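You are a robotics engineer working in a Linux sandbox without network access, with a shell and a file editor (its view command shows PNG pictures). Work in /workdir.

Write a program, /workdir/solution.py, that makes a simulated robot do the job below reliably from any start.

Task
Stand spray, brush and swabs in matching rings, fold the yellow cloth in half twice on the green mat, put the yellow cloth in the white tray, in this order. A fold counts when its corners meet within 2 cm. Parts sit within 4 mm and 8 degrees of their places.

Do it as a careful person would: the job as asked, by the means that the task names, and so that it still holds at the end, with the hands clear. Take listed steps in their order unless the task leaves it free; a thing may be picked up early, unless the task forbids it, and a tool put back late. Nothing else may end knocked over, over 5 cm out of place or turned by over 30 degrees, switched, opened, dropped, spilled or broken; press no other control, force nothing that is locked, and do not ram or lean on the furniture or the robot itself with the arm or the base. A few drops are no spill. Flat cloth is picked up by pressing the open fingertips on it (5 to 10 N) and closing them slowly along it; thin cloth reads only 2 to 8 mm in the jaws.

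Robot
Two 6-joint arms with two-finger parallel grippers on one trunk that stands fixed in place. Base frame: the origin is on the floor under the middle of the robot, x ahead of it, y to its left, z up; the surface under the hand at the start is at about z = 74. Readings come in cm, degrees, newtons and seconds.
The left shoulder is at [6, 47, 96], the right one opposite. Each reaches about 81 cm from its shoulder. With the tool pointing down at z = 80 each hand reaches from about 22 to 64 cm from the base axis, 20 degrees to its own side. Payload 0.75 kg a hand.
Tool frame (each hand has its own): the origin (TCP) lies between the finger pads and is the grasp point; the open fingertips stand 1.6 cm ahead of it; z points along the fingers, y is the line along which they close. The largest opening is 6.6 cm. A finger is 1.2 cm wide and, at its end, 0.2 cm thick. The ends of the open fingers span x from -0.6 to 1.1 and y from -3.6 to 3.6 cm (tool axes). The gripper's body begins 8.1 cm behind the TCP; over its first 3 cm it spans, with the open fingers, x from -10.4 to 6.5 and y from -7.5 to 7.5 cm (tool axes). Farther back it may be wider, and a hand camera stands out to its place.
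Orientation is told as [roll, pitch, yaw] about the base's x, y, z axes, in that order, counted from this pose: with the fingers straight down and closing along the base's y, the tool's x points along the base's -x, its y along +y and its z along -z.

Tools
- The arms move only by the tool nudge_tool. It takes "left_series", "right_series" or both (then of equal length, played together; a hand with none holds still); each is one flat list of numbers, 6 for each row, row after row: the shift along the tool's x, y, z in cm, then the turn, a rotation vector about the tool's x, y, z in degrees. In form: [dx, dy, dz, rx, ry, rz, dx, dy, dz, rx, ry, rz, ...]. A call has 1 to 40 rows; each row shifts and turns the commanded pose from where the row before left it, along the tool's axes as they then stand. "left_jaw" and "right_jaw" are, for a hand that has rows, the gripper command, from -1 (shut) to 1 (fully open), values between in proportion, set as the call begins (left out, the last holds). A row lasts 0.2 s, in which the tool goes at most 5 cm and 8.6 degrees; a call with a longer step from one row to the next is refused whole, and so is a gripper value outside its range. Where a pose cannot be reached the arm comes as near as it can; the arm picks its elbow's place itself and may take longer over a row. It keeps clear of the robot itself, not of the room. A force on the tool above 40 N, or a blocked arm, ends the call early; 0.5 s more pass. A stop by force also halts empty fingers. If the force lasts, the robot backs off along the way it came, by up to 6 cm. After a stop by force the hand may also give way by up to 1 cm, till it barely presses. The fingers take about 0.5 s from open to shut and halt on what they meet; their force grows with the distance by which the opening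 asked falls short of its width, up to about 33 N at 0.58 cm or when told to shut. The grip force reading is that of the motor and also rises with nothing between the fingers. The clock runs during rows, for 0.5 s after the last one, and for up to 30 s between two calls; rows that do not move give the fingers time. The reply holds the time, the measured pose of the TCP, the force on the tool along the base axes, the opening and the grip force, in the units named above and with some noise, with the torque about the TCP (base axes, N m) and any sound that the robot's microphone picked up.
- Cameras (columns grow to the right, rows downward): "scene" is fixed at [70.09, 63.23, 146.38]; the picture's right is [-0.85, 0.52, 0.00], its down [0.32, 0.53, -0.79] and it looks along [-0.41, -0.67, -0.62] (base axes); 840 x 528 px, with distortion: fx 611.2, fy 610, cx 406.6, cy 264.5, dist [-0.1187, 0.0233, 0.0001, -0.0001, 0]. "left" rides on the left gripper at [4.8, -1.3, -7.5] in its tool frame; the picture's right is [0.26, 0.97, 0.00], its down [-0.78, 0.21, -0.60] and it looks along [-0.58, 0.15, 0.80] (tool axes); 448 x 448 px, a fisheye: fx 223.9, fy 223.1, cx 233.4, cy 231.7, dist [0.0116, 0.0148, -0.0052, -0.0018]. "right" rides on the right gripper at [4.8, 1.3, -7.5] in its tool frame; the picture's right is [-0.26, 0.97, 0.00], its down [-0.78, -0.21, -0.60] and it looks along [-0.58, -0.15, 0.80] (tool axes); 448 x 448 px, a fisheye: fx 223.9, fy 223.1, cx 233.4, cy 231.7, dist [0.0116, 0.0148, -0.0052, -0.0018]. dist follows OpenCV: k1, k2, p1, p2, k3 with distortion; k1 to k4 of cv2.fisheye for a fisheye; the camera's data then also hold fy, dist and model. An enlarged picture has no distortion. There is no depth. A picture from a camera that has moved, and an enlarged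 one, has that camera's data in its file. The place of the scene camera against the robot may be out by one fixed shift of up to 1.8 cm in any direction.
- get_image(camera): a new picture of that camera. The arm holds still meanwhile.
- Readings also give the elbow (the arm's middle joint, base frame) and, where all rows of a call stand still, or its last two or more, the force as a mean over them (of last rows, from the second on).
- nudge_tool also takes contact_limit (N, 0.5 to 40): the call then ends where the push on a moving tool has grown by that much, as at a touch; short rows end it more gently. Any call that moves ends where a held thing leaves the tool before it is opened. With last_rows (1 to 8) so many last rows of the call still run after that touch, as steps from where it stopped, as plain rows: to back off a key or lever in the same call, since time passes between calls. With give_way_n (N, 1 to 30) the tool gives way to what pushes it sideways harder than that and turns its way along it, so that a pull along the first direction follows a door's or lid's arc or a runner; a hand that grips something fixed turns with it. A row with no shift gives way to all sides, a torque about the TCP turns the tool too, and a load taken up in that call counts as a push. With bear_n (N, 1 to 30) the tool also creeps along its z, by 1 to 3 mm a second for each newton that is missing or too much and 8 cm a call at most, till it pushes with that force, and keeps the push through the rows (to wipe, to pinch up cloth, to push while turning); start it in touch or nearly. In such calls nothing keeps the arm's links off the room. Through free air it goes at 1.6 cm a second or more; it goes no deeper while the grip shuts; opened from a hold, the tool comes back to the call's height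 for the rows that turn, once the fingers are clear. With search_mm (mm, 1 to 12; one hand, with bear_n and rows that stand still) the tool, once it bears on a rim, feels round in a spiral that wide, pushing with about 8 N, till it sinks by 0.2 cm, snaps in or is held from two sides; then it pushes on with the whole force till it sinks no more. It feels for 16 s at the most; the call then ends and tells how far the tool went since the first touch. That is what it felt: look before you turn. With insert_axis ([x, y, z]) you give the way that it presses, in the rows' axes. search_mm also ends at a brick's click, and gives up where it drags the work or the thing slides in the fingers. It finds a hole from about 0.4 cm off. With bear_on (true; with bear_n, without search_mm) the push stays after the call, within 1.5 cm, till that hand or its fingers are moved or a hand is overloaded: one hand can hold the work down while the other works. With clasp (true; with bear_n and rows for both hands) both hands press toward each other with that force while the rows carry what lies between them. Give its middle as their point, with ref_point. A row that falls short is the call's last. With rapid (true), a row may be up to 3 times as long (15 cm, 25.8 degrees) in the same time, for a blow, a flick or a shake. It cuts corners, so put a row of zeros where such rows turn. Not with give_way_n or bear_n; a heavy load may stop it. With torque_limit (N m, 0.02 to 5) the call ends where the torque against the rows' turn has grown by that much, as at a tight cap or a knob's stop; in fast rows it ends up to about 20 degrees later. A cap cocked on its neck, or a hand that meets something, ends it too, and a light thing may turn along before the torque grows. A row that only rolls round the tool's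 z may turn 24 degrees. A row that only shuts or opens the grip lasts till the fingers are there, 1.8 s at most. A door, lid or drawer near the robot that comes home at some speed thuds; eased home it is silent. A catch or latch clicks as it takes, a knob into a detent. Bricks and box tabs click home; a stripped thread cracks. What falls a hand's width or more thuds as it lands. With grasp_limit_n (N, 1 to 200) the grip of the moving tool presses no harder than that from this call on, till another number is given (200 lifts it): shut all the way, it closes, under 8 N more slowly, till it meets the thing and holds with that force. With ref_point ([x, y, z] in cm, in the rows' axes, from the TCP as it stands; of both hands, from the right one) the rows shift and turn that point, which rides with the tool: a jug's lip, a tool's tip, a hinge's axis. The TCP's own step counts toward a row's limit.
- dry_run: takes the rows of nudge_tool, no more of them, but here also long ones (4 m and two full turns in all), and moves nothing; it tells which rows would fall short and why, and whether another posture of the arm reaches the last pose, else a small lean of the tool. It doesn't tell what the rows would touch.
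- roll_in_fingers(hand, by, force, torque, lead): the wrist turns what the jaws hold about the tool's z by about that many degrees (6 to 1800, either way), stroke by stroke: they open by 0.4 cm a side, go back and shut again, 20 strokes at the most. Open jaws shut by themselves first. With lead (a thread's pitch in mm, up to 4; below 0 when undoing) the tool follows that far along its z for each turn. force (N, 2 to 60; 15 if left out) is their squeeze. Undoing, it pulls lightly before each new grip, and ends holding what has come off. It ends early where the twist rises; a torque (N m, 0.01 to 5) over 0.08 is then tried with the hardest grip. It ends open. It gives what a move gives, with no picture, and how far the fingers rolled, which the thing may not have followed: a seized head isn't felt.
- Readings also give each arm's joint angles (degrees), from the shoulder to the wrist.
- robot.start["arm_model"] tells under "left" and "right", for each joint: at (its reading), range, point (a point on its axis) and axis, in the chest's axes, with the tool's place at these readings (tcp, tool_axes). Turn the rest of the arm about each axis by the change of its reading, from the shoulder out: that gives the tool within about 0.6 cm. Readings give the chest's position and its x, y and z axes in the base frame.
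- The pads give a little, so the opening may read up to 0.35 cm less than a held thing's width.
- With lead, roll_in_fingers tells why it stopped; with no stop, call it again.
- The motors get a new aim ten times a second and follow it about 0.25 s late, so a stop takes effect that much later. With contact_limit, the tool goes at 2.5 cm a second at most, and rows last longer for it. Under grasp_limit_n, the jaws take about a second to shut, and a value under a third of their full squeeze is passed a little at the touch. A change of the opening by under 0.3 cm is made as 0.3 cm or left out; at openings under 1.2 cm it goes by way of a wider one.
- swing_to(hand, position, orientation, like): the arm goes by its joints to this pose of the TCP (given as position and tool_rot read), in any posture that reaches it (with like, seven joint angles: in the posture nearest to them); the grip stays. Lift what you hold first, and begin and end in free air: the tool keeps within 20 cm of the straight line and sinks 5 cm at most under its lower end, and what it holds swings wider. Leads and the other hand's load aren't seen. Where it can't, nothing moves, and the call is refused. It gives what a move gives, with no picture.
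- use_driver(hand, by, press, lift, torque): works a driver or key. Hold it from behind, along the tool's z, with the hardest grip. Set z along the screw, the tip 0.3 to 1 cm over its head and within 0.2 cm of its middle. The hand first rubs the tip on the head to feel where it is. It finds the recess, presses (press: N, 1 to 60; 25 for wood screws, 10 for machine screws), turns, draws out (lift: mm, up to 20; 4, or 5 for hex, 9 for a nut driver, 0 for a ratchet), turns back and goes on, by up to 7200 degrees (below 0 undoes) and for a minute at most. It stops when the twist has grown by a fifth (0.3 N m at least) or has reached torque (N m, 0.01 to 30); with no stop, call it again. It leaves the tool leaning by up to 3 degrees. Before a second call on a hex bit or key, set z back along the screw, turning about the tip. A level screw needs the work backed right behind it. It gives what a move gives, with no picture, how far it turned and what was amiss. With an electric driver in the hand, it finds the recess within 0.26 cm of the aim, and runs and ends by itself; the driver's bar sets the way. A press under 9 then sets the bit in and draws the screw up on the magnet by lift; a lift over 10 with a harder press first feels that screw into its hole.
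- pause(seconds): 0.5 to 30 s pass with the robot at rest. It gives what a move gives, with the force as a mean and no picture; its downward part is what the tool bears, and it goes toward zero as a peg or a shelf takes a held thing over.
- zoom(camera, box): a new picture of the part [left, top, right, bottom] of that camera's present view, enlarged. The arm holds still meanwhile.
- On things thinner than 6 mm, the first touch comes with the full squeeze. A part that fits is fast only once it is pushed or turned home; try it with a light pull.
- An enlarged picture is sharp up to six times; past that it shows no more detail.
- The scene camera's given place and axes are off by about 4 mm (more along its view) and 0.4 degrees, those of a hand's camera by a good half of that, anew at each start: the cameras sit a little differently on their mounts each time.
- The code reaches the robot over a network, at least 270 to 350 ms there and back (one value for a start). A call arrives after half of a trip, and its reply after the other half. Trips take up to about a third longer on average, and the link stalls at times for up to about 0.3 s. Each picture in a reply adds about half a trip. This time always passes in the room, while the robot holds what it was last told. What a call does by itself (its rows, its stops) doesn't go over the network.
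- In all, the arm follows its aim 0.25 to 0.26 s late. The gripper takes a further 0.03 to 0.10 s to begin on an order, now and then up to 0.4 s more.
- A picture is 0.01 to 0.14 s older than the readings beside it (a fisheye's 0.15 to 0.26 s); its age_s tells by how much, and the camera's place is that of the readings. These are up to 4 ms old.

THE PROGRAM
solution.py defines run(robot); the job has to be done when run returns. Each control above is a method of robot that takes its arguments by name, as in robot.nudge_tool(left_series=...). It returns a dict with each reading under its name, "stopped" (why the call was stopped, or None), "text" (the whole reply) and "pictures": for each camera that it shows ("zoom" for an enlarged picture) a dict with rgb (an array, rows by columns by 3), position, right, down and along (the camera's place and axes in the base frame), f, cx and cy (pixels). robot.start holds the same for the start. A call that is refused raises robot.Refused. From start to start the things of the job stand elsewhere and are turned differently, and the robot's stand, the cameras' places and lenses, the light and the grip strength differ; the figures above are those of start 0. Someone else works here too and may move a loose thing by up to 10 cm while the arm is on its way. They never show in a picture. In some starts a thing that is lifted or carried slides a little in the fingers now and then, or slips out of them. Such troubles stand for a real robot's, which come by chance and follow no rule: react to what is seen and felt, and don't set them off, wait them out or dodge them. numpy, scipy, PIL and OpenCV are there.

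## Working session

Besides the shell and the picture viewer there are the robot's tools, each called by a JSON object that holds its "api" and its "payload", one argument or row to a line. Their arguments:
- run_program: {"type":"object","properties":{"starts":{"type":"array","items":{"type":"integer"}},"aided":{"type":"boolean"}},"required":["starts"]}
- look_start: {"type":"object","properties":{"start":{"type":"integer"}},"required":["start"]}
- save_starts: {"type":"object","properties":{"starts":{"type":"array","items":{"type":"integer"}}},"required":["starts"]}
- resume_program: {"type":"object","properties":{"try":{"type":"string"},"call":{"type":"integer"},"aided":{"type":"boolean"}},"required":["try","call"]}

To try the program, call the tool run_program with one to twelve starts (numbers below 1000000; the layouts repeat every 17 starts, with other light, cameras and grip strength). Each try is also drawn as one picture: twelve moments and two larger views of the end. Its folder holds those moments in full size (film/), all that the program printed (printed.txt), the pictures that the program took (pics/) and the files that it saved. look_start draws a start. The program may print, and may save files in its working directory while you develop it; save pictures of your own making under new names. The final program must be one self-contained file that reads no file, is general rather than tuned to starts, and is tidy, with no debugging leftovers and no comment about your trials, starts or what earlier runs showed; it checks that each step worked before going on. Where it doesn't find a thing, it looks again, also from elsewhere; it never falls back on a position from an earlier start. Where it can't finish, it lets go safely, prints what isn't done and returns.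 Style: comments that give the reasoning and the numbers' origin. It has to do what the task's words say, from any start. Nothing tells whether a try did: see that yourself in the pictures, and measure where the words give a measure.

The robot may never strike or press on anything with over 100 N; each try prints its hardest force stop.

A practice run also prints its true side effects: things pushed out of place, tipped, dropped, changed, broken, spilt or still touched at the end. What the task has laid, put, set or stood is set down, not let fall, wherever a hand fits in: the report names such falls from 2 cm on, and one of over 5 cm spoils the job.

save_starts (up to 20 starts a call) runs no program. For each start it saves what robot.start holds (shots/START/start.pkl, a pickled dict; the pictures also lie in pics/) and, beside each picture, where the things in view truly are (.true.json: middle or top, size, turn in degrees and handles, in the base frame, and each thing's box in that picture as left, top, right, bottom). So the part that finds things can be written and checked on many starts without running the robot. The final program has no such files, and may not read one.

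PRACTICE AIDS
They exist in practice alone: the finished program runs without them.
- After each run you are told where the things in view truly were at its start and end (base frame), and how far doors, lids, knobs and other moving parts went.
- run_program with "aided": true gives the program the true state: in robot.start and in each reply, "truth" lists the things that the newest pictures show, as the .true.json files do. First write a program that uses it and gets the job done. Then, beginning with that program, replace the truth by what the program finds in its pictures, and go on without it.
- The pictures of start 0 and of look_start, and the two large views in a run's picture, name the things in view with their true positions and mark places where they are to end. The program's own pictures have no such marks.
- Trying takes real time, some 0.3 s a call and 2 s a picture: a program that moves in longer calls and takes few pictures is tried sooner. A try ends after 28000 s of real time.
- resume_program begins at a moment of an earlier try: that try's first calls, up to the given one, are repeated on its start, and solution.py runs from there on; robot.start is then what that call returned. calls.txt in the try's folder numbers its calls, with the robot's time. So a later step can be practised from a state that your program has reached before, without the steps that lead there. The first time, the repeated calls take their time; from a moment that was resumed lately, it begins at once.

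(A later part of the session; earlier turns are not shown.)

```bash
cd /workdir; cat src/f_items.py
```

```text
# ---------------------------------------------------------------- standing an item in its ring

PAD = np.array([0.0, 0.0, 0.6])   # the middle of the pads' flat ends, in the tool frame
CAMERA = np.array([4.8, 1.3, -7.5])   # the right hand's, in the tool frame
SQUEEZE = 25                      # newtons: firm, and under the full 33 that could dent a thin tube


class Slipped(Trouble):
    """The item has left the fingers."""


class Stander:
    """Takes one item with the right hand and stands it in its ring."""

    def __init__(self, bench, item):
        self.bench, self.rig, self.hand, self.item = bench, bench.rig, bench.right, item
        self.held = None     # foot and axis in the tool frame
        self.origin = None   # where its foot stood
        self.tried = []      # the yaws of earlier grips

    def run(self):
        for _ in range(9):
            try:
                if not self.find():
                    break
                fallen = self.bench.places[self.item][1][2] < 0.9
                if not self.pick(fallen):
                    continue
                if fallen:
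                    self.set_up()
                elif self.insert() and self.is_home():
                    break
                self.put_back()
            except Slipped:
                P('SLIPPED')  # dbg
                self.withdraw(2 * self.item.radius + 1.4)
        else:
            raise Trouble(f"the {self.item.name} could not be stood in the ring")
        self.bench.places.pop(self.item, None)
        self.bench.filled.append(self.item)

    def find(self):
        """Look for the item, standing or fallen. Returns False if it turns out to stand in its ring."""
        bench = self.bench
        for count, views in enumerate(bench.overviews()):
            if bench.see_tray(views):
                bench.see_items(views)
                # Seen end on, a fallen item can pass for a standing one; so after a failed try both are looked for.
                if self.tried or (count and self.item not in bench.places):
                    bench.see_fallen(views[0], self.item)
                if self.item in bench.places:
                    return True
                if count % 2 and self.is_home(0.7):   # lying right behind its ring, it reaches 0.6
                    return False
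        raise Trouble(f"the {self.item.name} or the tray was not found")

    def grip_pose(self, foot, axis, axes):
        """A lying item is taken a little over its axis, or the lower fingertip would meet the table."""
        return foot + axis * self.item.grip + UP * (0.3 + abs(axes[2, 1])) * (1 - axis[2]) - axes @ PAD, axes

    def obstacles(self):
        return np.r_[self.bench.obstacles(self.item), self.bench.tray.walls()[1]]

    def grips(self, foot, axis, fallen):
        """The ways to grip the item: (liking, yaw, axes).

        The tool leans 25 degrees or more against the item, in the plane of its pads: that gives reach, keeps the
        pads along the item, lifts the housing over its top and shows its foot to the camera. A fallen item is
        taken from its top's side as far as the table allows, since the hand must lean as much to stand it up.
        """
        if fallen:
            for roll, lean, flip in product((0, 10, -10, 20, -20, 30, -30), range(45, 140, 5), (0, 180)):
                axes = turn_between(UP, axis) @ tool_axes(bearing(axis) + roll, lean) @ turn(UP * flip)
                yield -0.02 * abs(roll) - 0.03 * lean, roll + flip, axes
        else:
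            radial = bearing(foot - self.hand.shoulder)
            for aside, lean in product(range(-70, 71, 7), range(25, 55, 3)):
                yield -0.004 * abs(aside) - 0.015 * lean, radial + aside, tool_axes(radial + aside, lean)

    def plan_grip(self, foot, axis, fallen):
        """The axes and opening that leave most room round the item, and a free view of it."""
        hand, others = self.hand, self.obstacles()
        best, near = (-np.inf,), cKDTree(others)
        for liking, yaw, axes in self.grips(foot, axis, fallen):
            pose = self.grip_pose(foot, axis, axes)
            if not (hand.reaches(pose) and hand.reaches(raised(pose, 3 if fallen else 8))):
                continue
            sight = near.query(np.linspace(pose[0] + axes @ CAMERA, foot, 20))[0].min()
            liking += 0.4 * min(sight, 1.5) - 0.5 * sum(abs(yaw - earlier) < 15 for earlier in self.tried)
            for play in (1.1, 0.8, 0.5):
                opening = 2 * (self.item.radius + play)
                room = min(clearance(p, opening, others) for p in (pose, backed(pose, 2), backed(pose, 5)))
                mark = liking + min(room, 1.2) + 3 * min(room - 0.7, 0) + 0.6 * play   # the hand is 0.5 cm unsure
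                if mark > best[0] and room > -0.3:
                    best = mark, yaw, axes, opening
                    P_ = np.round([room, yaw, np.degrees(np.arccos(-axes[:, 2] @ axis)), play, sight], 1)  # dbg
        if len(best) == 1:
            raise Trouble(f"the {self.item.name} is out of reach")
        P('plan', self.item.name, P_)  # dbg
        self.tried.append(best[1])
        return best[2:]

    def pick(self, fallen):
        """Close in on the item with a fresh look before each step, since it may have been moved."""
        hand, rig, item = self.hand, self.rig, self.item
        foot, axis = self.bench.places[item]
        axes, opening = self.plan_grip(foot, axis, fallen)
        self.bench.travel({hand: backed(self.grip_pose(foot, axis, axes), 9)}, jaws={hand: opening})
        for back, reach in ((3.0, 1.2), (0.0, 0.6), (0.0, 0.6)):
            view = rig.look(hand)
            for solid in self.bench.solids(item):
                if not fallen and length((solid.mean(0) - view.eye)[:2]) < length((foot - view.eye)[:2]):
                    view.block(solid, margin=0.02 * view.f[0])   # it stands in front
            foot, seen, fit = fit_item([view], item, foot, axis, (0.8, 0.8, 0.4), 3 if fallen else 0.5, reach)
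            P('see', item.name, foot + seen * item.height / 2 * fallen, seen if fallen else '', round(fit, 2), TRUE(NAMES[item.name]))  # dbg
            if fallen: LOG.keep('pick', view)  # dbg
            if fit < GOOD_FIT:
                return self.withdraw(opening)
            if fallen:
                foot, seen = self.bench.grounded(view, item, foot, seen)
                axis, axes = seen, turn_between(axis, seen) @ axes
            pose = backed(self.grip_pose(foot, axis, axes), back)
            if length(pose[0] - hand.pose[0]) > 1:
                rig.move({hand: [pose]}, step=1.5, hold=1)
            elif length(pose[0] - hand.pose[0]) > 0.4:
                # A short step gets lost in the joints' friction; coming down anew lands within 1 mm.
                rig.move({hand: [backed(pose, 2), pose]}, step=1.0, hold=1)
        self.held, self.origin = self.in_hand(foot, axis), foot
        rig.stay([hand], 4, jaws={hand: 0}, grasp_limit_n=SQUEEZE)
        SHOW('gripped', hand)  # dbg
        # The pads give, so the opening reads up to 0.35 cm under the item's width.
        return -0.5 < hand.opening - 2 * item.radius < 0.3 or self.withdraw(opening)

    def move(self, poses, step, **options):
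        """Lead the hand that holds the item, and feel whether it still does."""
        if self.rig.move({self.hand: poses}, step=step, hold=1, **options):
            self.rig.stay([self.hand], 4)   # the fingers take a moment to shut on what is left
        if not self.holding():
            raise Slipped(f"the {self.item.name} slipped out of the fingers")
        if self.hand.opening < 2 * self.item.radius - 0.7 and self.leeway() > 2.5:
            # It has slid down till the fingers caught its narrow top, about 1 cm from the end.
            self.held = self.held[0] - self.held[1] * (self.leeway() - 1), self.held[1]
            P('SLID TO CAP')  # dbg

    def holding(self):
        """Also if it has slid down to its narrow top."""
        return self.held is not None and self.hand.opening > 1.0

    def withdraw(self, opening):
        """Open and back out along the fingers, the way they came. Returns False, for a step that failed."""
        self.rig.stay([self.hand], 4, jaws={self.hand: opening})
        pose, self.held = self.hand.pose, None
        self.rig.move({self.hand: [raised(backed(pose, 2), 1), raised(backed(pose, 8), 2)]}, step=1.2)
        return False

    def in_hand(self, foot, axis):
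        point, axes = self.hand.pose
        return (foot - point) @ axes, axis @ axes

    def in_world(self, pose=None):
        point, axes = pose or self.hand.pose
        return point + axes @ self.held[0], axes @ self.held[1]

    def leeway(self):
        """How far the held item could slide down before its top leaves the pads."""
        return self.item.height - (PAD - self.held[0]) @ self.held[1]

    def see_held(self):
        """Measure how the item sits in the fingers now; it may have slid or turned. Tells whether that worked."""
        def best_fit(view, foot, axis, moves, reach):
            """It can only slide along itself and turn in the plane of the pads; the camera may sit 0.6 cm aside.

            Gloss and a label can feign a lean of some degrees, so a turn must fit clearly better to count.
            """
            fits, closing = [], hand.pose[1][:, 1]
            for turned, slid, aside in moves:
                leant = turn(closing * (turned or 0)) @ axis
                guess = foot + axis * item.grip - leant * (item.grip + slid) + closing * aside
                *place, fit = fit_item([view], item, guess, leant, [0.4] * 3, 0.3 if turned is None else 5, reach)
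                fits.append((fit - 0.15 * (turned is not None), place))
                if fits[-1][0] > 0.8:
                    break
            P('  fits', np.round([f[0] for f in fits[:6]], 2), len(fits))  # dbg
            return max(fits, key=lambda marked: marked[0])

        hand, item, view = self.hand, self.item, self.rig.look(self.hand)
        fit, (foot, axis) = best_fit(view, *self.in_world(), product([None], [0], (0, 0.4, -0.4)), 0.8)
        if fit < 0.8:
            # Its ring has its colour, and can hide its foot or pass for it. From higher up the two show apart.
            self.move([raised(hand.pose, max(TABLE + 12 - self.in_world()[0][2], 0))], 2.0)
            view = self.rig.look(hand)
            view.block(tube(self.bench.tray.ring(item), UP, item.rim + 0.4, 0, RING_HEIGHT))
            slides = 0, 1, -1, *np.arange(2, self.leeway() + 1)
            moves = product((None, 0, -10, 10, -20, 20), slides, (0.3, -0.3))
            fit, (foot, axis) = best_fit(view, *self.in_world(), moves, 0.8)
            P('RAISED')  # dbg
        close = self.rig.enlarge(hand, view, [foot, foot + axis * item.grip], item.radius + 0.4)
        fit, (foot, axis) = best_fit(close, foot, axis, product((None, 0), [0], [0]), 0.4)
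        new = self.in_hand(foot, axis); P('held', item.name, round(fit, 2), 'change', new[0] - self.held[0], np.degrees(new[1] - self.held[1]), TRUE(NAMES[item.name]))  # dbg
        if fit > GOOD_FIT:
            self.held = self.in_hand(foot, axis)
        return fit > GOOD_FIT

    def upright_pose(self, foot, yaw):
        """The pose, at about that yaw, in which the held item stands upright with its foot at a place."""
        axes = tool_axes(yaw, np.degrees(np.arctan2(-self.held[1][0], -self.held[1][2])))
        axes = turn_between(axes @ self.held[1], UP) @ axes
        return foot - axes @ self.held[0], axes

    def plan_release(self, foot):
        """The yaw that leaves most room to stand the held item at a place, open the fingers and leave."""
        hand, item = self.hand, self.item
        others, radial = self.bench.obstacles(item), bearing(foot - hand.shoulder)
        others = others[length((others - foot)[:, :2]) > item.rim + 0.1]

        LOG.room = {}  # dbg
        def mark(yaw):
            pose = self.upright_pose(foot, yaw)
            if not (hand.reaches(pose) and hand.reaches(raised(pose, 9))):
                return -np.inf
            room = min(clearance(p, 2 * item.radius + 1.4, others) for p in (pose, raised(pose, 3), backed(pose, 3)))
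            LOG.room[round(yaw)] = round(room, 1)  # dbg
            return min(room, 2.5) - 0.01 * abs(yaw - radial)

        return max(radial + np.arange(-70, 71, 5), key=mark)

    def carry(self, place):
        """Bring the item over a place, round the other things rather than over them."""
        hand, item = self.hand, self.item
        self.yaw, others = self.plan_release(place), self.bench.obstacles(item)
        aside, now = unit(np.cross(UP, place - hand.pose[0])), self.in_world()[0][2] - TABLE

        def way(height, detour):
            """Far from the shoulder the arm may not lift it higher than 7 cm; then it climbs on the way."""
            start = raised(hand.pose, height - now)
            start = start if hand.reaches(start) else raised(hand.pose, 7 - now)
            end = self.upright_pose(at_height(place, TABLE + height), self.yaw)
            return [(point + aside * detour * np.sin(np.pi * share), axes)
                    for share in np.linspace(0, 1, 13) for point, axes in [blend(start, end, share)]]

        def free_ways():
            # It may slide down in the fingers as far as its top, and should knock nothing over even then.
            for slide in (self.leeway(), 1.5, 0):
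                near = cKDTree(np.concatenate([others + UP * slid for slid in np.linspace(0, slide, 4)]))
                for height, detour in product(np.arange(7, 18, 1.5), (0, 3, -3, 6, -6, 9, -9)):
                    poses = way(height, detour)
                    if all(near.query(item.surface(*self.in_world(pose)))[0].min() > 1.2
                           and clearance(pose, hand.opening, others) > 1.2 and hand.reaches(pose) for pose in poses[1:]):
                        P('carry', slide, height, detour, round(self.yaw), 'room', LOG.room.get(round(self.yaw)))  # dbg
                        yield poses

        self.move(next(free_ways(), None) or way(13, 0), 1.8)

    def set_down(self, height):
        """Feel the last of the way down, at 0.3 cm a row, and let go."""
        self.rig.stay([self.hand], int(height / 0.3) + 5, bear_n=3, insert_axis=(-UP @ self.hand.pose[1]).tolist())
        self.rig.ease([self.hand])
        self.withdraw(2 * self.item.radius + 1.4)

    def put_back(self):
        """Stand the item where it was taken from, if it is still in the fingers."""
        if self.holding():
            P('PUT BACK')  # dbg
            self.carry(self.origin)
            height = 1.5 if self.see_held() else 1.5 + self.leeway()   # it may sit lower than is known
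            self.lower(self.origin, [height], 0.8)
            self.set_down(height)

    def set_up(self):
        """Stand an item that was gripped lying in the tray's well, where the hand has room to lean.

        If the grip is too steep for that, it is laid there crosswise, which lets the hand take it better.
        """
        hand, tray, others = self.hand, self.bench.tray, self.obstacles()

        def room(pose):
            reached = hand.reaches(pose) and hand.reaches(raised(pose, 8))
            return clearance(pose, hand.opening + 1.4, others) if reached else -np.inf

        def lying(yaw):
            axis = self.in_world()[1]
            axes = turn(UP * (yaw - bearing(axis))) @ turn_between(axis, level(axis)) @ hand.pose[1]
            return tray.well + UP * self.item.radius - heading(yaw) * self.item.height / 2 - axes @ self.held[0], axes

        pose = max((self.upright_pose(tray.well, tray.yaw + aside) for aside in range(-130, 131, 10)), key=room)
        P('SET UP', round(room(pose), 1), round(bearing(pose[1][:, 1]) - 90), round(np.degrees(np.arccos(-pose[1][2, 2]))))  # dbg
        if room(pose) < 0.8:
            pose = max((lying(tray.yaw + aside) for aside in (90, 70, 110, -90)), key=lambda pose: min(room(pose), 1))
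        self.move([raised(hand.pose, 3), hand.within_reach(raised(hand.pose, 8)), hand.within_reach(raised(hand.pose, 16))], 1.5)
        self.bench.travel({hand: hand.within_reach(raised(pose, 14))}, step=2.0)
        self.move([raised(pose, 8), raised(pose, 1.5)], 1.0)
        SHOW('  over well', hand); SHOWMISS({hand: raised(pose, 1.5)})  # dbg
        self.set_down(1.5)

    def see_ring(self):
        """The foot of the held item's ring, or None. The whole tray places it within 1 mm, a close look finer."""
        def unblocked(view):
            view.block(self.item.surface(*self.in_world()), margin=0.01 * view.f[0])
            return view

        views = [unblocked(self.rig.look(self.hand))]
        if not self.bench.see_tray(views):
            return None
        ring = self.bench.tray.ring(self.item)
        close = self.rig.enlarge(self.hand, views[0], [ring, ring + UP * RING_HEIGHT], self.item.rim + 0.6)
        x, fit = fit_edges([unblocked(close)], lambda x, view: self.item.ring_outline(ring + x, view.eye),
                           (0.15, 0.15, 0.05), 0.3)
        P('  ring', ring, x, round(fit, 2))  # dbg
        return ring + x if fit > GOOD_FIT else ring

    def lower(self, foot, heights, step, **options):
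        """Take the upright item's foot through some heights over a place; returns how far it stays above."""
        self.move([self.upright_pose(foot + UP * height, self.yaw) for height in heights], step, **options)
        return self.in_world()[0][2] - foot[2] - heights[-1]

    def insert(self):
        """Lower the item into its ring and let go.

        The ring leaves 0.75 mm of play, and the bevel of the item's foot finds it from 2 mm off. The hand's
        camera sees both, so its own error drops out. A foot that lands on the rim stays behind its aim; it
        is lifted, measured again and tried beside.
        """
        bench, item = self.bench, self.item
        self.carry(bench.tray.ring(item))
        for offset in [np.zeros(3)] * 2 + [heading(angle) * 0.17 for angle in (0, 180, 90, 270, 45, 225)]:
            if not (self.see_held() or self.see_held()):
                return False
            ring = self.see_ring()
            if ring is None:
                # The tray has been moved: look from higher up, and go there.
                self.lower(self.in_world()[0], [TABLE + 13.5 - self.in_world()[0][2]], 1.8)
                if bench.see_tray([self.rig.look(self.hand), self.rig.look()]):
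                    self.carry(bench.tray.ring(item))
                continue
            self.lower(ring + offset, [max(self.in_world()[0][2] - ring[2], RING_HEIGHT + 2), RING_HEIGHT + 1.2], 0.8)
            ring = self.see_ring()
            if ring is None:
                continue
            behind = self.lower(ring + offset, [RING_HEIGHT + 0.7, RING_HEIGHT - 0.7], 0.25, pressing=True)
            P('ENTER', item.name, offset[:2], self.in_world()[0] - ring, LOG.calls[-1]['right']['F'])  # dbg
            if behind < 0.45 and self.lower(ring, [1.2], 0.4, pressing=True) < 0.6:
                # If it sits high in the fingers, these stop over the rim and it slides down the last millimetres.
                tips = self.hand.pose[0] + finger_corners(self.hand.opening, 1) @ self.hand.pose[1].T
                lowest = max(RING_HEIGHT + 0.15 + self.in_world()[0][2] - tips[:, 2].min(), -0.2)
                behind = self.lower(ring, [lowest], 0.4, pressing=True)
                P('HOME', self.in_world()[0] - ring, LOG.calls[-1]['right']['F'])  # dbg
                if behind + lowest < 1.2:
                    self.rig.ease([self.hand])
                    self.withdraw(2 * item.radius + 1.4)
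                    return True
            self.lower(ring, [RING_HEIGHT + 2.4], 0.6)
        return False

    def shows_over_ring(self, aside):
        """How well the item shows over its ring from one side, 0 to 1. From 30 degrees above, the ring can't pass for it."""
        bench, hand, item = self.bench, self.hand, self.item
        ring, (colour, height) = bench.tray.ring(item), item.telltale
        yaw = bearing(ring - hand.shoulder) + aside
        bench.travel({hand: (at_height(ring, TABLE + 12) - heading(yaw) * 14, tool_axes(yaw, 20))},
                     jaws={hand: FULL_OPENING})
        views = [bench.locate(hand)]
        bench.see_tray(views)
        # Its colour must fill its width and end there, give or take 1 cm for what is left of the hand's error.
        sides = np.arange(-4, 4, 0.1)
        line = bench.tray.ring(item) - heading(yaw) * item.radius + np.outer(sides, heading(yaw + 90))
        shares = coloured(views, colour, line[:, None] + np.outer([height - 0.5, height, height + 0.5], UP)).mean(1)
        mark = max(shares[off < -0.3].mean() - shares[(off > 0.3) & (off < 1.2)].mean()
                   for off in (np.abs(sides - middle) - item.radius for middle in np.arange(-1, 1.1, 0.2)))
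        P('RESULT', self.item.name, round(mark, 2), TRUE(NAMES[self.item.name]), TRUE('white tray')); LOG.keep('home', views[0], line=line, item=item.name, thing=LOG.truth.get(NAMES[item.name]))  # dbg
        return mark

    def is_home(self, least=0.35):
        """Something behind the ring can feign or blur the item from one side, so two looks of three must agree."""
        first, second = self.shows_over_ring(0) > least, self.shows_over_ring(-25) > least
        return first if first == second else self.shows_over_ring(20) > least
```

```bash
cd /workdir; grep -E "^(survey|found|plan|see|gripped|held|RAISED|SLID|carry|ENTER|HOME|RESULT|PUT|FALLEN|SET UP|SLIPPED|DROPPED|DONE|Trouble)" runs/088_start100153/out.txt | cut -c1-220 | tail -60
```

```text
(no output)
```

```bash
cd /workdir; cat src/a_base.py src/b_rig.py
```

```text
import copy
import re
from itertools import product

import cv2
import numpy as np
from scipy.spatial import cKDTree
from scipy.spatial.transform import Rotation

# Lengths are in cm and angles in degrees throughout. A pose is a pair (point, 3 x 3 axes).
UP = np.array([0.0, 0.0, 1.0])
FINGERS_DOWN = np.diag([-1.0, 1.0, -1.0])   # the tool's axes at roll = pitch = yaw = 0
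TABLE = 74.0                                # the world's heights are counted from the table top
MAT_TOP, MAT_SIZE = TABLE + 0.2, 41.6       # measured on the mat
MAT_COLOUR = np.array([0.65, 1.0, 0.8])     # its red, green and blue in neutral light


class Trouble(Exception):
    """A step could not be finished; the message says which."""


# ---------------------------------------------------------------- geometry

def unit(v):
    return v / (np.linalg.norm(v, axis=-1, keepdims=True) + 1e-12)


def length(v):
    return np.linalg.norm(v, axis=-1)


def turn(vector):
    return Rotation.from_rotvec(vector, degrees=True).as_matrix()


def turn_vector(matrix):
    return Rotation.from_matrix(matrix).as_rotvec(degrees=True)


def turn_between(a, b):
    """The shortest turn that takes direction a to direction b."""
    return turn(unit(np.cross(a, b)) * np.degrees(np.arccos(np.clip(unit(a) @ unit(b), -1, 1))))


def across(axis, toward):
    """The direction square to an axis that lies nearest to another direction."""
    return unit(toward - (toward @ axis) * axis)


def heading(angle):
    return np.array([np.cos(np.radians(angle)), np.sin(np.radians(angle)), 0.0])


def bearing(v):
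    return np.degrees(np.arctan2(v[1], v[0]))


def wrap(angle):
    return (angle + 180) % 360 - 180


def at_height(point, z):
    return np.array([point[0], point[1], z], float)


def level(vector):
    return at_height(vector, 0)


def tool_axes(yaw, lean=0.0, toward=None):
    """Fingers down, turned by yaw, their tips then leant toward a bearing (the yaw if none is given)."""
    toward = yaw if toward is None else toward
    return turn(heading(toward - 90) * lean) @ turn(UP * yaw) @ FINGERS_DOWN


def blend(a, b, share):
    """The pose that lies a share of the way from pose a to pose b."""
    return a[0] + share * (b[0] - a[0]), turn(share * turn_vector(b[1] @ a[1].T)) @ a[1]


# ---------------------------------------------------------------- cameras

class View:
    """A picture with its camera model. `blocked` marks pixels that show the camera's own hand."""

    def __init__(self, picture, gains=None):
        self.rgb = picture["rgb"] if gains is None else np.clip(picture["rgb"] * gains + 0.5, 0, 255).astype(np.uint8)
        self.eye = np.array(picture["position"], float)
        axes = np.array([picture["right"], picture["down"], picture["along"]], float).T
        self.axes = Rotation.from_matrix(axes).as_matrix()
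        self.f = np.array([picture["f"], picture.get("fy", picture["f"])], float)
        self.centre = np.array([picture["cx"], picture["cy"]], float)
        self.fisheye = picture.get("model") == "fisheye"
        self.dist = np.array(picture.get("dist", [0.0] * 5), float)
        self.size = np.array(self.rgb.shape[1::-1])
        self.blocked = np.zeros(self.rgb.shape[:2], np.uint8)
        self.smooth = cv2.GaussianBlur(self.rgb.astype(np.float32), (0, 0), 0.7)

    def moved(self, shift, rotation, about):
        view = copy.copy(self)
        view.eye = about + rotation @ (self.eye - about) + shift
        view.axes = rotation @ self.axes
        return view

    def _stretch(self, r):
        """The lens model's radial factor (OpenCV's; the tangential terms are under 0.1 px)."""
        k, r2 = self.dist, r * r
        if self.fisheye:
            return 1 + r2 * (k[0] + r2 * (k[1] + r2 * (k[2] + r2 * k[3])))
        return 1 + r2 * (k[0] + r2 * k[1])

    def project(self, points):
        local = (np.asarray(points) - self.eye) @ self.axes
        side = length(local[..., :2]) + 1e-9
        angle = np.arctan2(side, local[..., 2])
        # Angles far outside the field of view are capped, where the lens polynomial would fold back.
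        r = np.minimum(angle, 1.6) if self.fisheye else np.tan(np.minimum(angle, 1.0))
        return local[..., :2] * (r * self._stretch(r) / side)[..., None] * self.f + self.centre

    def rays(self, pixels):
        xy = (np.asarray(pixels, float) - self.centre) / self.f
        r = seen = length(xy) + 1e-9
        for _ in range(8):
            r = seen / self._stretch(r)
        angle = r if self.fisheye else np.arctan(r)
        local = np.concatenate([xy * (np.sin(angle) / seen)[..., None], np.cos(angle)[..., None]], -1)
        return local @ self.axes.T

    def on_level(self, pixels, z):
        rays = self.rays(pixels)
        return self.eye + rays * ((z - self.eye[2]) / np.minimum(rays[..., 2], -1e-3))[..., None]

    def sample(self, image, pixels):
        """Bilinear samples of an image, of this picture's size, at pixels of any shape."""
        flat = np.asarray(pixels, np.float32).reshape(-1, 2)
        # remap wants a map of under 32767 pixels a side, so the list is folded into rows.
        rows = np.resize(flat, (len(flat) // 256 + 1, 256, 2)) if len(flat) else np.zeros((1, 256, 2), np.float32)
        values = cv2.remap(np.asarray(image, np.float32), rows[..., 0], rows[..., 1], cv2.INTER_LINEAR)
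        return values.reshape(rows.shape[0] * 256, -1)[:len(flat)].reshape(pixels.shape[:-1] + image.shape[2:])

    def shows(self, points):
        pixels = self.project(points)
        inside = ((pixels > 3) & (pixels < self.size - 4)).all(-1)
        column, row = np.moveaxis(np.clip(pixels, 0, self.size - 1).astype(int), -1, 0)
        return inside & (self.blocked[row, column] == 0)

    def block(self, points, margin=0):
        """Mark the convex hull of some points as hidden, on a copy of the mask."""
        hull = cv2.convexHull(np.clip(self.project(points), -3000, 3000).astype(np.int32))
        self.blocked = cv2.fillConvexPoly(self.blocked.copy(), hull, 1)
        if margin:
            cv2.polylines(self.blocked, [hull], True, 1, 2 * int(margin))

    def colours(self, points):
        """The colours seen at some points, with the grain smoothed."""
        return self.sample(self.smooth, self.project(points))


def hsv(rgb):
    values = np.asarray(rgb, np.float32).reshape(-1, 1, 3) / 255
    return np.moveaxis((cv2.cvtColor(values, cv2.COLOR_RGB2HSV) if len(values) else values).reshape(rgb.shape), -1, 0)


def white_balance(rgb):
    """Gains that halve a camera's colour cast, going by the mat; None if that hardly shows in the picture.

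    Taking out the whole cast would tint the cloth where it is overexposed.
    """
    colours = rgb[rgb[..., 1] > 80].astype(float)
    ratios = colours / colours[:, 1:2]
    # Under a cast, red against green is 0.55 to 0.77 on the mat and 0.88 or more on the table.
    ratios = ratios[(ratios[:, 0] < 0.82) & (ratios[:, 2] < 0.95)]
    return np.sqrt(MAT_COLOUR / np.median(ratios, 0)) if len(ratios) > 3000 else None


def is_green(rgb):
    """The mat has hue 137 to 162 and saturation 0.3 to 0.45; the table's saturation is under 0.18."""
    hue, saturation, value = hsv(rgb)
    return (hue > 115) & (hue < 180) & (saturation > 0.22) & (value > 0.22)


def is_yellow(rgb):
    """The cloth has hue 42 to 61 and saturation 0.45 to 0.76; wood lies under hue 38."""
    hue, saturation, value = hsv(rgb)
    return (hue > 38) & (hue < 75) & (saturation > 0.3) & (value > 0.4)


# ---------------------------------------------------------------- the robot

FULL_OPENING = 6.6
TIP = 1.6            # the fingertips stand this far ahead of the TCP
# Friction lets each joint rest anywhere within so many degrees of its aim (measured with small steps).
DEAD_BAND = np.array([0.14, 1.05, 0.42, 0.12, 0.23, 0.12])
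# How far the joints' zero marks (degrees) and the arm's base (cm) may be off, and how well one look places the hand.
OFFSET_SPREAD = np.array([1, 1, 1, 3, 3, 3, 0.5, 0.5, 0.5])
LOOK_SPREAD = np.repeat([0.25, 0.7], 3)
SAG = 0.033          # degrees that the shoulder hangs lower for each further cm of reach (measured)


def finger_corners(opening, side):
    """Corners of one finger in the tool frame: a wedge that widens from its tip to 5.2 by 2.7 cm."""
    levels = ((TIP, 0.6, 0.0, 0.3), (-3.5, 2.7, 0.0, 2.7), (-8.1, 2.3, 0.0, 2.7))
    return np.array([[x, side * (opening / 2 + y), z]
                     for z, half, *faces in levels for x in (-half, half) for y in faces])


class Hand:
    """One hand: its readings, its arm's geometry, and how far it truly lies from where it is read.

    Most of that error comes from the joints' zero marks, which are off by a few degrees. These offsets are
    learnt from what the hand's camera sees. The rest is kept as it is from one look to the next.
    """

    def __init__(self, name, start):
        self.name = name
        self.side = 1 if name == "left" else -1
        model = start["arm_model"][name]
        chain = np.array([model["point"][k] for k in (1, 3, 5)] + [model["tcp"]], float)
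        self.shoulder = start["chest position"] + chain[0] @ start["chest axes"]
        self.upper_arm, self.forearm, self.wrist_to_tcp = length(np.diff(chain, axis=0))
        self.offsets, self.rest = np.zeros(9), np.zeros(6)   # of six joints and the arm's base; a shift and a turn
        self.knowledge, self.evidence = np.diag(OFFSET_SPREAD ** -2), np.zeros(9)   # their normal equations
        self.slack = np.zeros(6)   # where each joint's aim lies in its dead band
        self.first_posture = list(start[name + "_joint angles"])
        self.note(start)
        self.anchor()

    def note(self, reply):
        angles = Rotation.from_euler("xyz", reply[self.name + "_tool_rot"], degrees=True)
        self.read = np.array(reply[self.name + "_position"], float), angles.as_matrix() @ FINGERS_DOWN
        self.opening = reply[self.name + "_finger_gap"]
        self.correct()

    def influence(self, read):
        return np.c_[self.jacobian(read), np.eye(6, 3)]

    def error(self, read):
        """The shift, and the turn about the TCP, from a read pose to the true one."""
        error = self.influence(read) @ self.offsets + self.rest
        return error[:3], turn(error[3:])

    def correct(self, shift=np.zeros(3), rotation=np.eye(3), learn=False):
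        """Move the true pose. With `learn`, all of it has been measured, and it tells about the joints."""
        influence, known = self.influence(self.read), self.error(self.read)
        self.shift, self.rotation = known[0] + shift, rotation @ known[1]
        self.pose = self.read[0] + self.shift, self.rotation @ self.read[1]
        error = np.r_[self.shift, turn_vector(self.rotation)]
        if learn:
            weighted = influence.T / LOOK_SPREAD ** 2
            self.knowledge, self.evidence = self.knowledge + weighted @ influence, self.evidence + weighted @ error
            self.offsets = np.linalg.solve(self.knowledge, self.evidence)
        self.rest = error - influence @ self.offsets

    def as_read(self, pose):
        shift, rotation = self.shift, self.rotation
        for _ in range(2):
            shift, rotation = self.error((pose[0] - shift, rotation.T @ pose[1]))
        return pose[0] - shift, rotation.T @ pose[1]

    def elbow_and_wrist(self, read):
        wrist = read[0] - self.wrist_to_tcp * read[1][:, 2]
        span = wrist - self.shoulder
        along = (length(span) + (self.upper_arm ** 2 - self.forearm ** 2) / length(span)) / 2
        rise = np.sqrt(max(self.upper_arm ** 2 - along ** 2, 4.0))
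        return self.shoulder + along * unit(span) + rise * across(unit(span), UP), wrist

    def spans(self, elbow, wrist, spare):
        """Whether the arm has so many cm of its length left. The shoulder's range ends 8.8 degrees above level."""
        return (length(wrist - self.shoulder) < self.upper_arm + self.forearm - spare
                and unit(elbow - self.shoulder)[2] > np.sin(np.radians(10)))

    def within_reach(self, pose, pivot=np.zeros(3)):
        """A pose, leant about a point of the tool away from the shoulder as far as reach asks for."""
        point, hinge = pose[0] + pose[1] @ pivot, heading(bearing(pose[0] - self.shoulder) - 90)
        for lean in range(60):
            axes = turn(hinge * lean) @ pose[1]
            leant = point - axes @ pivot, axes
            if self.spans(*self.elbow_and_wrist(self.as_read(leant)), 2.0):
                break
        return leant

    def reaches(self, pose):
        """Whether the arm takes a pose with something to spare at each of its limits."""
        read = self.as_read(pose)
        elbow, wrist = self.elbow_and_wrist(read)
        _, closing, fingers = read[1].T
        # The last joint's turn, counted on from that of an upright tool so that it doesn't wrap round.
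        upright, hinge = wrap(bearing(wrist - self.shoulder) - bearing(closing) + 90), np.cross(wrist - elbow, fingers)
        roll = upright + wrap(np.degrees(np.arctan2(np.cross(hinge, closing) @ fingers, hinge @ closing)) - upright)
        # That joint ends at 175 degrees. A wrist that is straight, or bent the other way, spins the forearm.
        return (self.spans(elbow, wrist, 1.2) and abs(roll) < 169
                and unit(wrist - elbow) @ fingers < np.cos(np.radians(20))
                and unit(hinge) @ unit(np.cross(UP, wrist - self.shoulder)) > np.cos(np.radians(120)))

    def jacobian(self, read):
        """How the tool shifts and turns for one degree of each of the six joints."""
        elbow, wrist = self.elbow_and_wrist(read)
        hinge, forearm, tool = unit(np.cross(UP, wrist - self.shoulder)), unit(wrist - elbow), read[1][:, 2]
        axes = np.array([UP, hinge, hinge, forearm, unit(np.cross(forearm, tool)), tool])
        pivots = np.array([self.shoulder, self.shoulder, elbow, wrist, wrist, wrist])
        return np.c_[np.radians(np.cross(axes, read[0] - pivots)), axes].T

    def joint_steps(self, start, end):
        """The joints' steps between two near poses (damped, for a stretched arm)."""
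        jacobian = self.jacobian(end)
        step = np.r_[end[0] - start[0], turn_vector(end[1] @ start[1].T)]
        return np.linalg.solve(jacobian.T @ jacobian + 1e-4 * np.eye(6), jacobian.T @ step)

    def aim_for(self, read):
        """The command under which the arm, with its present slack, rests at a pose."""
        lag = self.slack.copy()
        lag[1] -= SAG * (length((read[0] - self.shoulder)[:2]) - 30)
        step = self.jacobian(read) @ lag
        return read[0] + step[:3], turn(step[3:]) @ read[1]

    def lead(self, start, end):
        """The command for a short step: each joint that has to move is aimed across its dead band first."""
        # The factor lets a step of a tenth of the band ask for all of it, yet ignores the readings' noise.
        self.slack = np.clip(self.slack + 20 * self.joint_steps(start, end), -DEAD_BAND, DEAD_BAND)
        return self.aim_for(end)

    def anchor(self):
        """Count further steps from where the hand has got to."""
        self.goal, self.aim = self.read, self.aim_for(self.read)


def steps_between(starts, ends, step, angle):
    """Several hands' moves, cut into as many equal steps as the longest needs."""
    count = max(max(length(b[0] - a[0]) / step, length(turn_vector(b[1] @ a[1].T)) / angle, 1)
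                for a, b in zip(starts, ends))
    count = int(np.ceil(count))
    return [[blend(a, b, (k + 1) / count) for a, b in zip(starts, ends)] for k in range(count)]


class Rig:
    """The robot's controls, in true poses."""

    def __init__(self, robot):
        self.robot = robot
        self.left, self.right = self.hands = Hand("left", robot.start), Hand("right", robot.start)
        self.scene_error = np.zeros(3), np.eye(3)
        self.gains = {}   # each camera's white balance

    def play(self, hands, stages, jaws=None, hold=0, **options):
        """Lead the commanded poses through stages (one pose a hand). Returns why it was stopped, or None."""
        aims = [[hand.aim for hand in hands]]
        for stage in stages:
            aims += steps_between(aims[-1], stage, 4.9, 8.4)   # the limits of a row
        aims += aims[-1:] * hold
        rows = np.array([[np.r_[(b[0] - a[0]) @ a[1], turn_vector(a[1].T @ b[1])] for a, b in zip(*pair)]
                         for pair in zip(aims, aims[1:])]).round(4)
        for hand, opening in (jaws or {}).items():
            options[hand.name + "_jaw"] = float(np.clip(2 * opening / FULL_OPENING - 1, -1, 1))
        for first in range(0, len(rows), 40):
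            series = {hand.name + "_series": rows[first:first + 40, k].ravel().tolist() for k, hand in enumerate(hands)}
            reply = self.robot.nudge_tool(**series, **options)
            for hand in self.hands:
                hand.note(reply)
            # A row that is out of reach is the call's last, and a stop makes the measured pose the commanded one.
            short = re.search(r"as far as the arm can: row (\d+)", reply["text"])
            for hand, aim in zip(hands, aims[min(first + (int(short[1]) if short else 40), len(rows))]):
                hand.aim = aim
                if reply["stopped"]:
                    hand.goal, hand.aim, hand.slack = hand.read, hand.read, np.zeros(6)
            LOG.call(self, hands, reply, options)  # dbg
            if short or reply["stopped"]:
                break
        return reply["stopped"]

    def move(self, paths, step=3.0, pressing=False, **options):
        """Take hands through lists of true poses, `step` cm to a row of 0.2 s.

        With `pressing`, what a hand falls short is kept as a push, and the next move goes on from the goal.
        """
        hands = list(paths)
        last, stages = [hand.goal for hand in hands], []
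        for poses in zip(*paths.values()):
            for reads in steps_between(last, [hand.as_read(pose) for hand, pose in zip(hands, poses)], step, 6.5):
                stages.append([hand.lead(a, b) for hand, a, b in zip(hands, last, reads)])
                last = reads
        for hand, goal in zip(hands, last):
            hand.goal = goal
        stopped = self.play(hands, stages, **options)
        if not (pressing or stopped):
            for hand in hands:
                hand.anchor()
        return stopped

    def stay(self, hands, rows, **options):
        return self.play(hands, [[hand.aim for hand in hands]], hold=rows - 1, **options)

    def push(self, shifts, rows, **options):
        """Shift the commands of hands that touch something, so that they keep their push."""
        self.play(list(shifts), [[(hand.aim[0] + shift * (k + 1) / rows, hand.aim[1]) for hand, shift in shifts.items()]
                                 for k in range(rows)], **options)

    def ease(self, hands):
        """Take a push back without moving."""
        for hand in hands:
            hand.goal = hand.read
        self.move({hand: [hand.pose] for hand in hands}, hold=1)

    def unwind(self, hand, pose):
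        """Go to a pose by the joints, into the posture of the start: for an arm that has run into its limits."""
        point, axes = hand.as_read(pose)
        angles = Rotation.from_matrix(axes @ FINGERS_DOWN).as_euler("xyz", degrees=True)
        hand.note(self.robot.swing_to(hand=hand.name, position=point.tolist(), orientation=angles.tolist(),
                                      like=hand.first_posture))
        hand.goal, hand.aim, hand.slack = hand.read, hand.read, np.zeros(6)

    def look(self, hand=None, box=None):
        """A picture from a hand's camera or the scene camera, whole or enlarged, in its true place."""
        camera = hand.name if hand else "scene"
        if box is None:
            picture = self.robot.get_image(camera=camera)["pictures"][camera]
        else:
            picture = self.robot.zoom(camera=camera, box=box)["pictures"]["zoom"]
        if self.gains.get(camera) is None:
            self.gains[camera] = white_balance(picture["rgb"])
        view = View(picture, self.gains[camera])
        LOG.picture(self, hand, view)  # dbg
        if hand is None:
            return view.moved(*self.scene_error, view.eye)
        view = view.moved(hand.shift, hand.rotation, hand.read[0])
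        point, axes = hand.pose
        for side in (1, -1):
            corners = finger_corners(hand.opening, side)
            # Points along all chords, since a fisheye bends the finger's edges.
            chords = corners[:, None, None] + np.linspace(0, 1, 5)[:, None] * (corners - corners[:, None])[:, :, None]
            chords = chords.reshape(-1, 3)
            view.block(point + chords[chords[:, 2] > -6] @ axes.T, margin=0.02 * view.f[0])
        if view.fisheye:
            pixels = np.dstack(np.meshgrid(*map(np.arange, view.size)))
            # The lens shows 61 degrees to each side, and the gripper's body fills what looks backward.
            rays = view.rays(pixels)
            view.blocked |= (rays @ view.axes[:, 2] < np.cos(np.radians(61))) | (rays @ axes[:, 2] < 0.1)
        return view

    def enlarge(self, hand, whole, points, margin):
        """An enlarged picture of some points, with a margin in cm; `whole` is the camera's present view."""
        pixels = whole.project(points)
        middle = (pixels.min(0) + pixels.max(0)) / 2
        half = np.ptp(pixels, axis=0) / 2 + margin * whole.f / length(np.mean(points, 0) - whole.eye)
        half = whole.size * np.clip((half / whole.size).max(), 1 / 12, 1 / 3)   # sharp up to six times
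        middle = np.clip(middle, half, whole.size - half)
        return self.look(hand, [int(x) for x in np.r_[middle - half, middle + half]])
```

```bash
cd /workdir; ls runs/088_start100153 | head -20; head -c 1500 runs/088_start100153/out.txt
```

```text
calls.txt
film
film.png
keep_022_far.pkl
keep_025_fallen.pkl
keep_027_pick.pkl
keep_029_pick.pkl
keep_031_pick.pkl
keep_042_far.pkl
keep_045_far.pkl
keep_047_home.pkl
keep_049_home.pkl
keep_052_far.pkl
keep_055_fallen.pkl
keep_087_home.pkl
keep_089_home.pkl
keep_105_far.pkl
keep_108_fallen.pkl
keep_111_far.pkl
keep_114_fallen.pkl
#4 t=3 survey [296, 288] [-0.31  0.25  0.09  2.5   0.3   1.33  0.01 -0.08 -0.05] [-1.14 -0.7  -0.16  4.16  1.18 -1.92  0.19 -0.37  0.18]
#4 t=3 mat [47.07  8.08 74.2 ] 0.5 [ 0.26  0.46 -0.29] [-0.26 -0.46  0.92]
#6 t=6 tray marks 25 25 152 0.8509670459748173
#8 t=10 locate right [ 0.   -0.03 -0.02] [-0.2  -0.2   0.27]  73
#9 t=10 tray 1 [ 52.09 -25.  ] 0.8 0.83 hand -0.26 [0.  0.1] ([41.8, -25.0, 75.7], 0)
#9 t=10 found spray [ 62.04 -23.82  73.81] 2 0.76 ([61.7, -24.2, 79.6], 0)
#9 t=10 found brush [ 63.03 -29.44  73.73] 2 1.0 ([62.6, -29.8, 78.2], 0)
#9 t=10 found swabs [ 71.35 -24.6   73.73] 2 1.0 ([70.8, -25.1, 78.0], 0)
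#9 t=10 plan spray [  1.3 -19.5  25.    1.1   4.6]
#11 t=16 see spray [ 62.33 -24.36  73.82]  0.94 ([61.7, -24.2, 79.6], 0)
#13 t=18 see spray [ 62.33 -24.32  74.04]  0.96 ([61.7, -24.2, 79.6], 0)
#15 t=20 see spray [ 62.32 -24.3   74.18]  0.98 ([61.7, -24.2, 79.6], 0)
#16 t=23 gripped r [ 62.21 -24.21  80.6 ] [ -0.2 -25.1 -19.2] gap 3.08 lag [0.15 0.04 0.23] F [-5.8, -3.8, -0.2]
#19 t=32 DROPPED spray
#21 t=35 locate right [-0.    0.03  0.02] [ 0.2  -0.01  0.01]  73
#22 t=35 tray 1 [ 52.1 -24.9] 0.7 0.81 hand -0.06 [0. 0.] ([41.8, -25.0, 75.7], 0)
#22 t=35 found brush [ 63.02 -29.34  73.71] 2 1.0 ([62.6, -29.8, 78.2], 0)
#22 t=35 found swabs [ 71.34 -24.5   73.71] 2 1.0 ([70.8, -25.1, 78.0], 0)
#22 t=35   fallen 0.1 0.75 [ 51.7  -21.21  75.7 ] [-1.  0.  0.]
#22 t=35   fallen 1.1 0.76 [ 51.47 -20.96  75.56] [-0.94 -0.17  0.29]
#22 t=35   fallen 1.1 0.75 [
```

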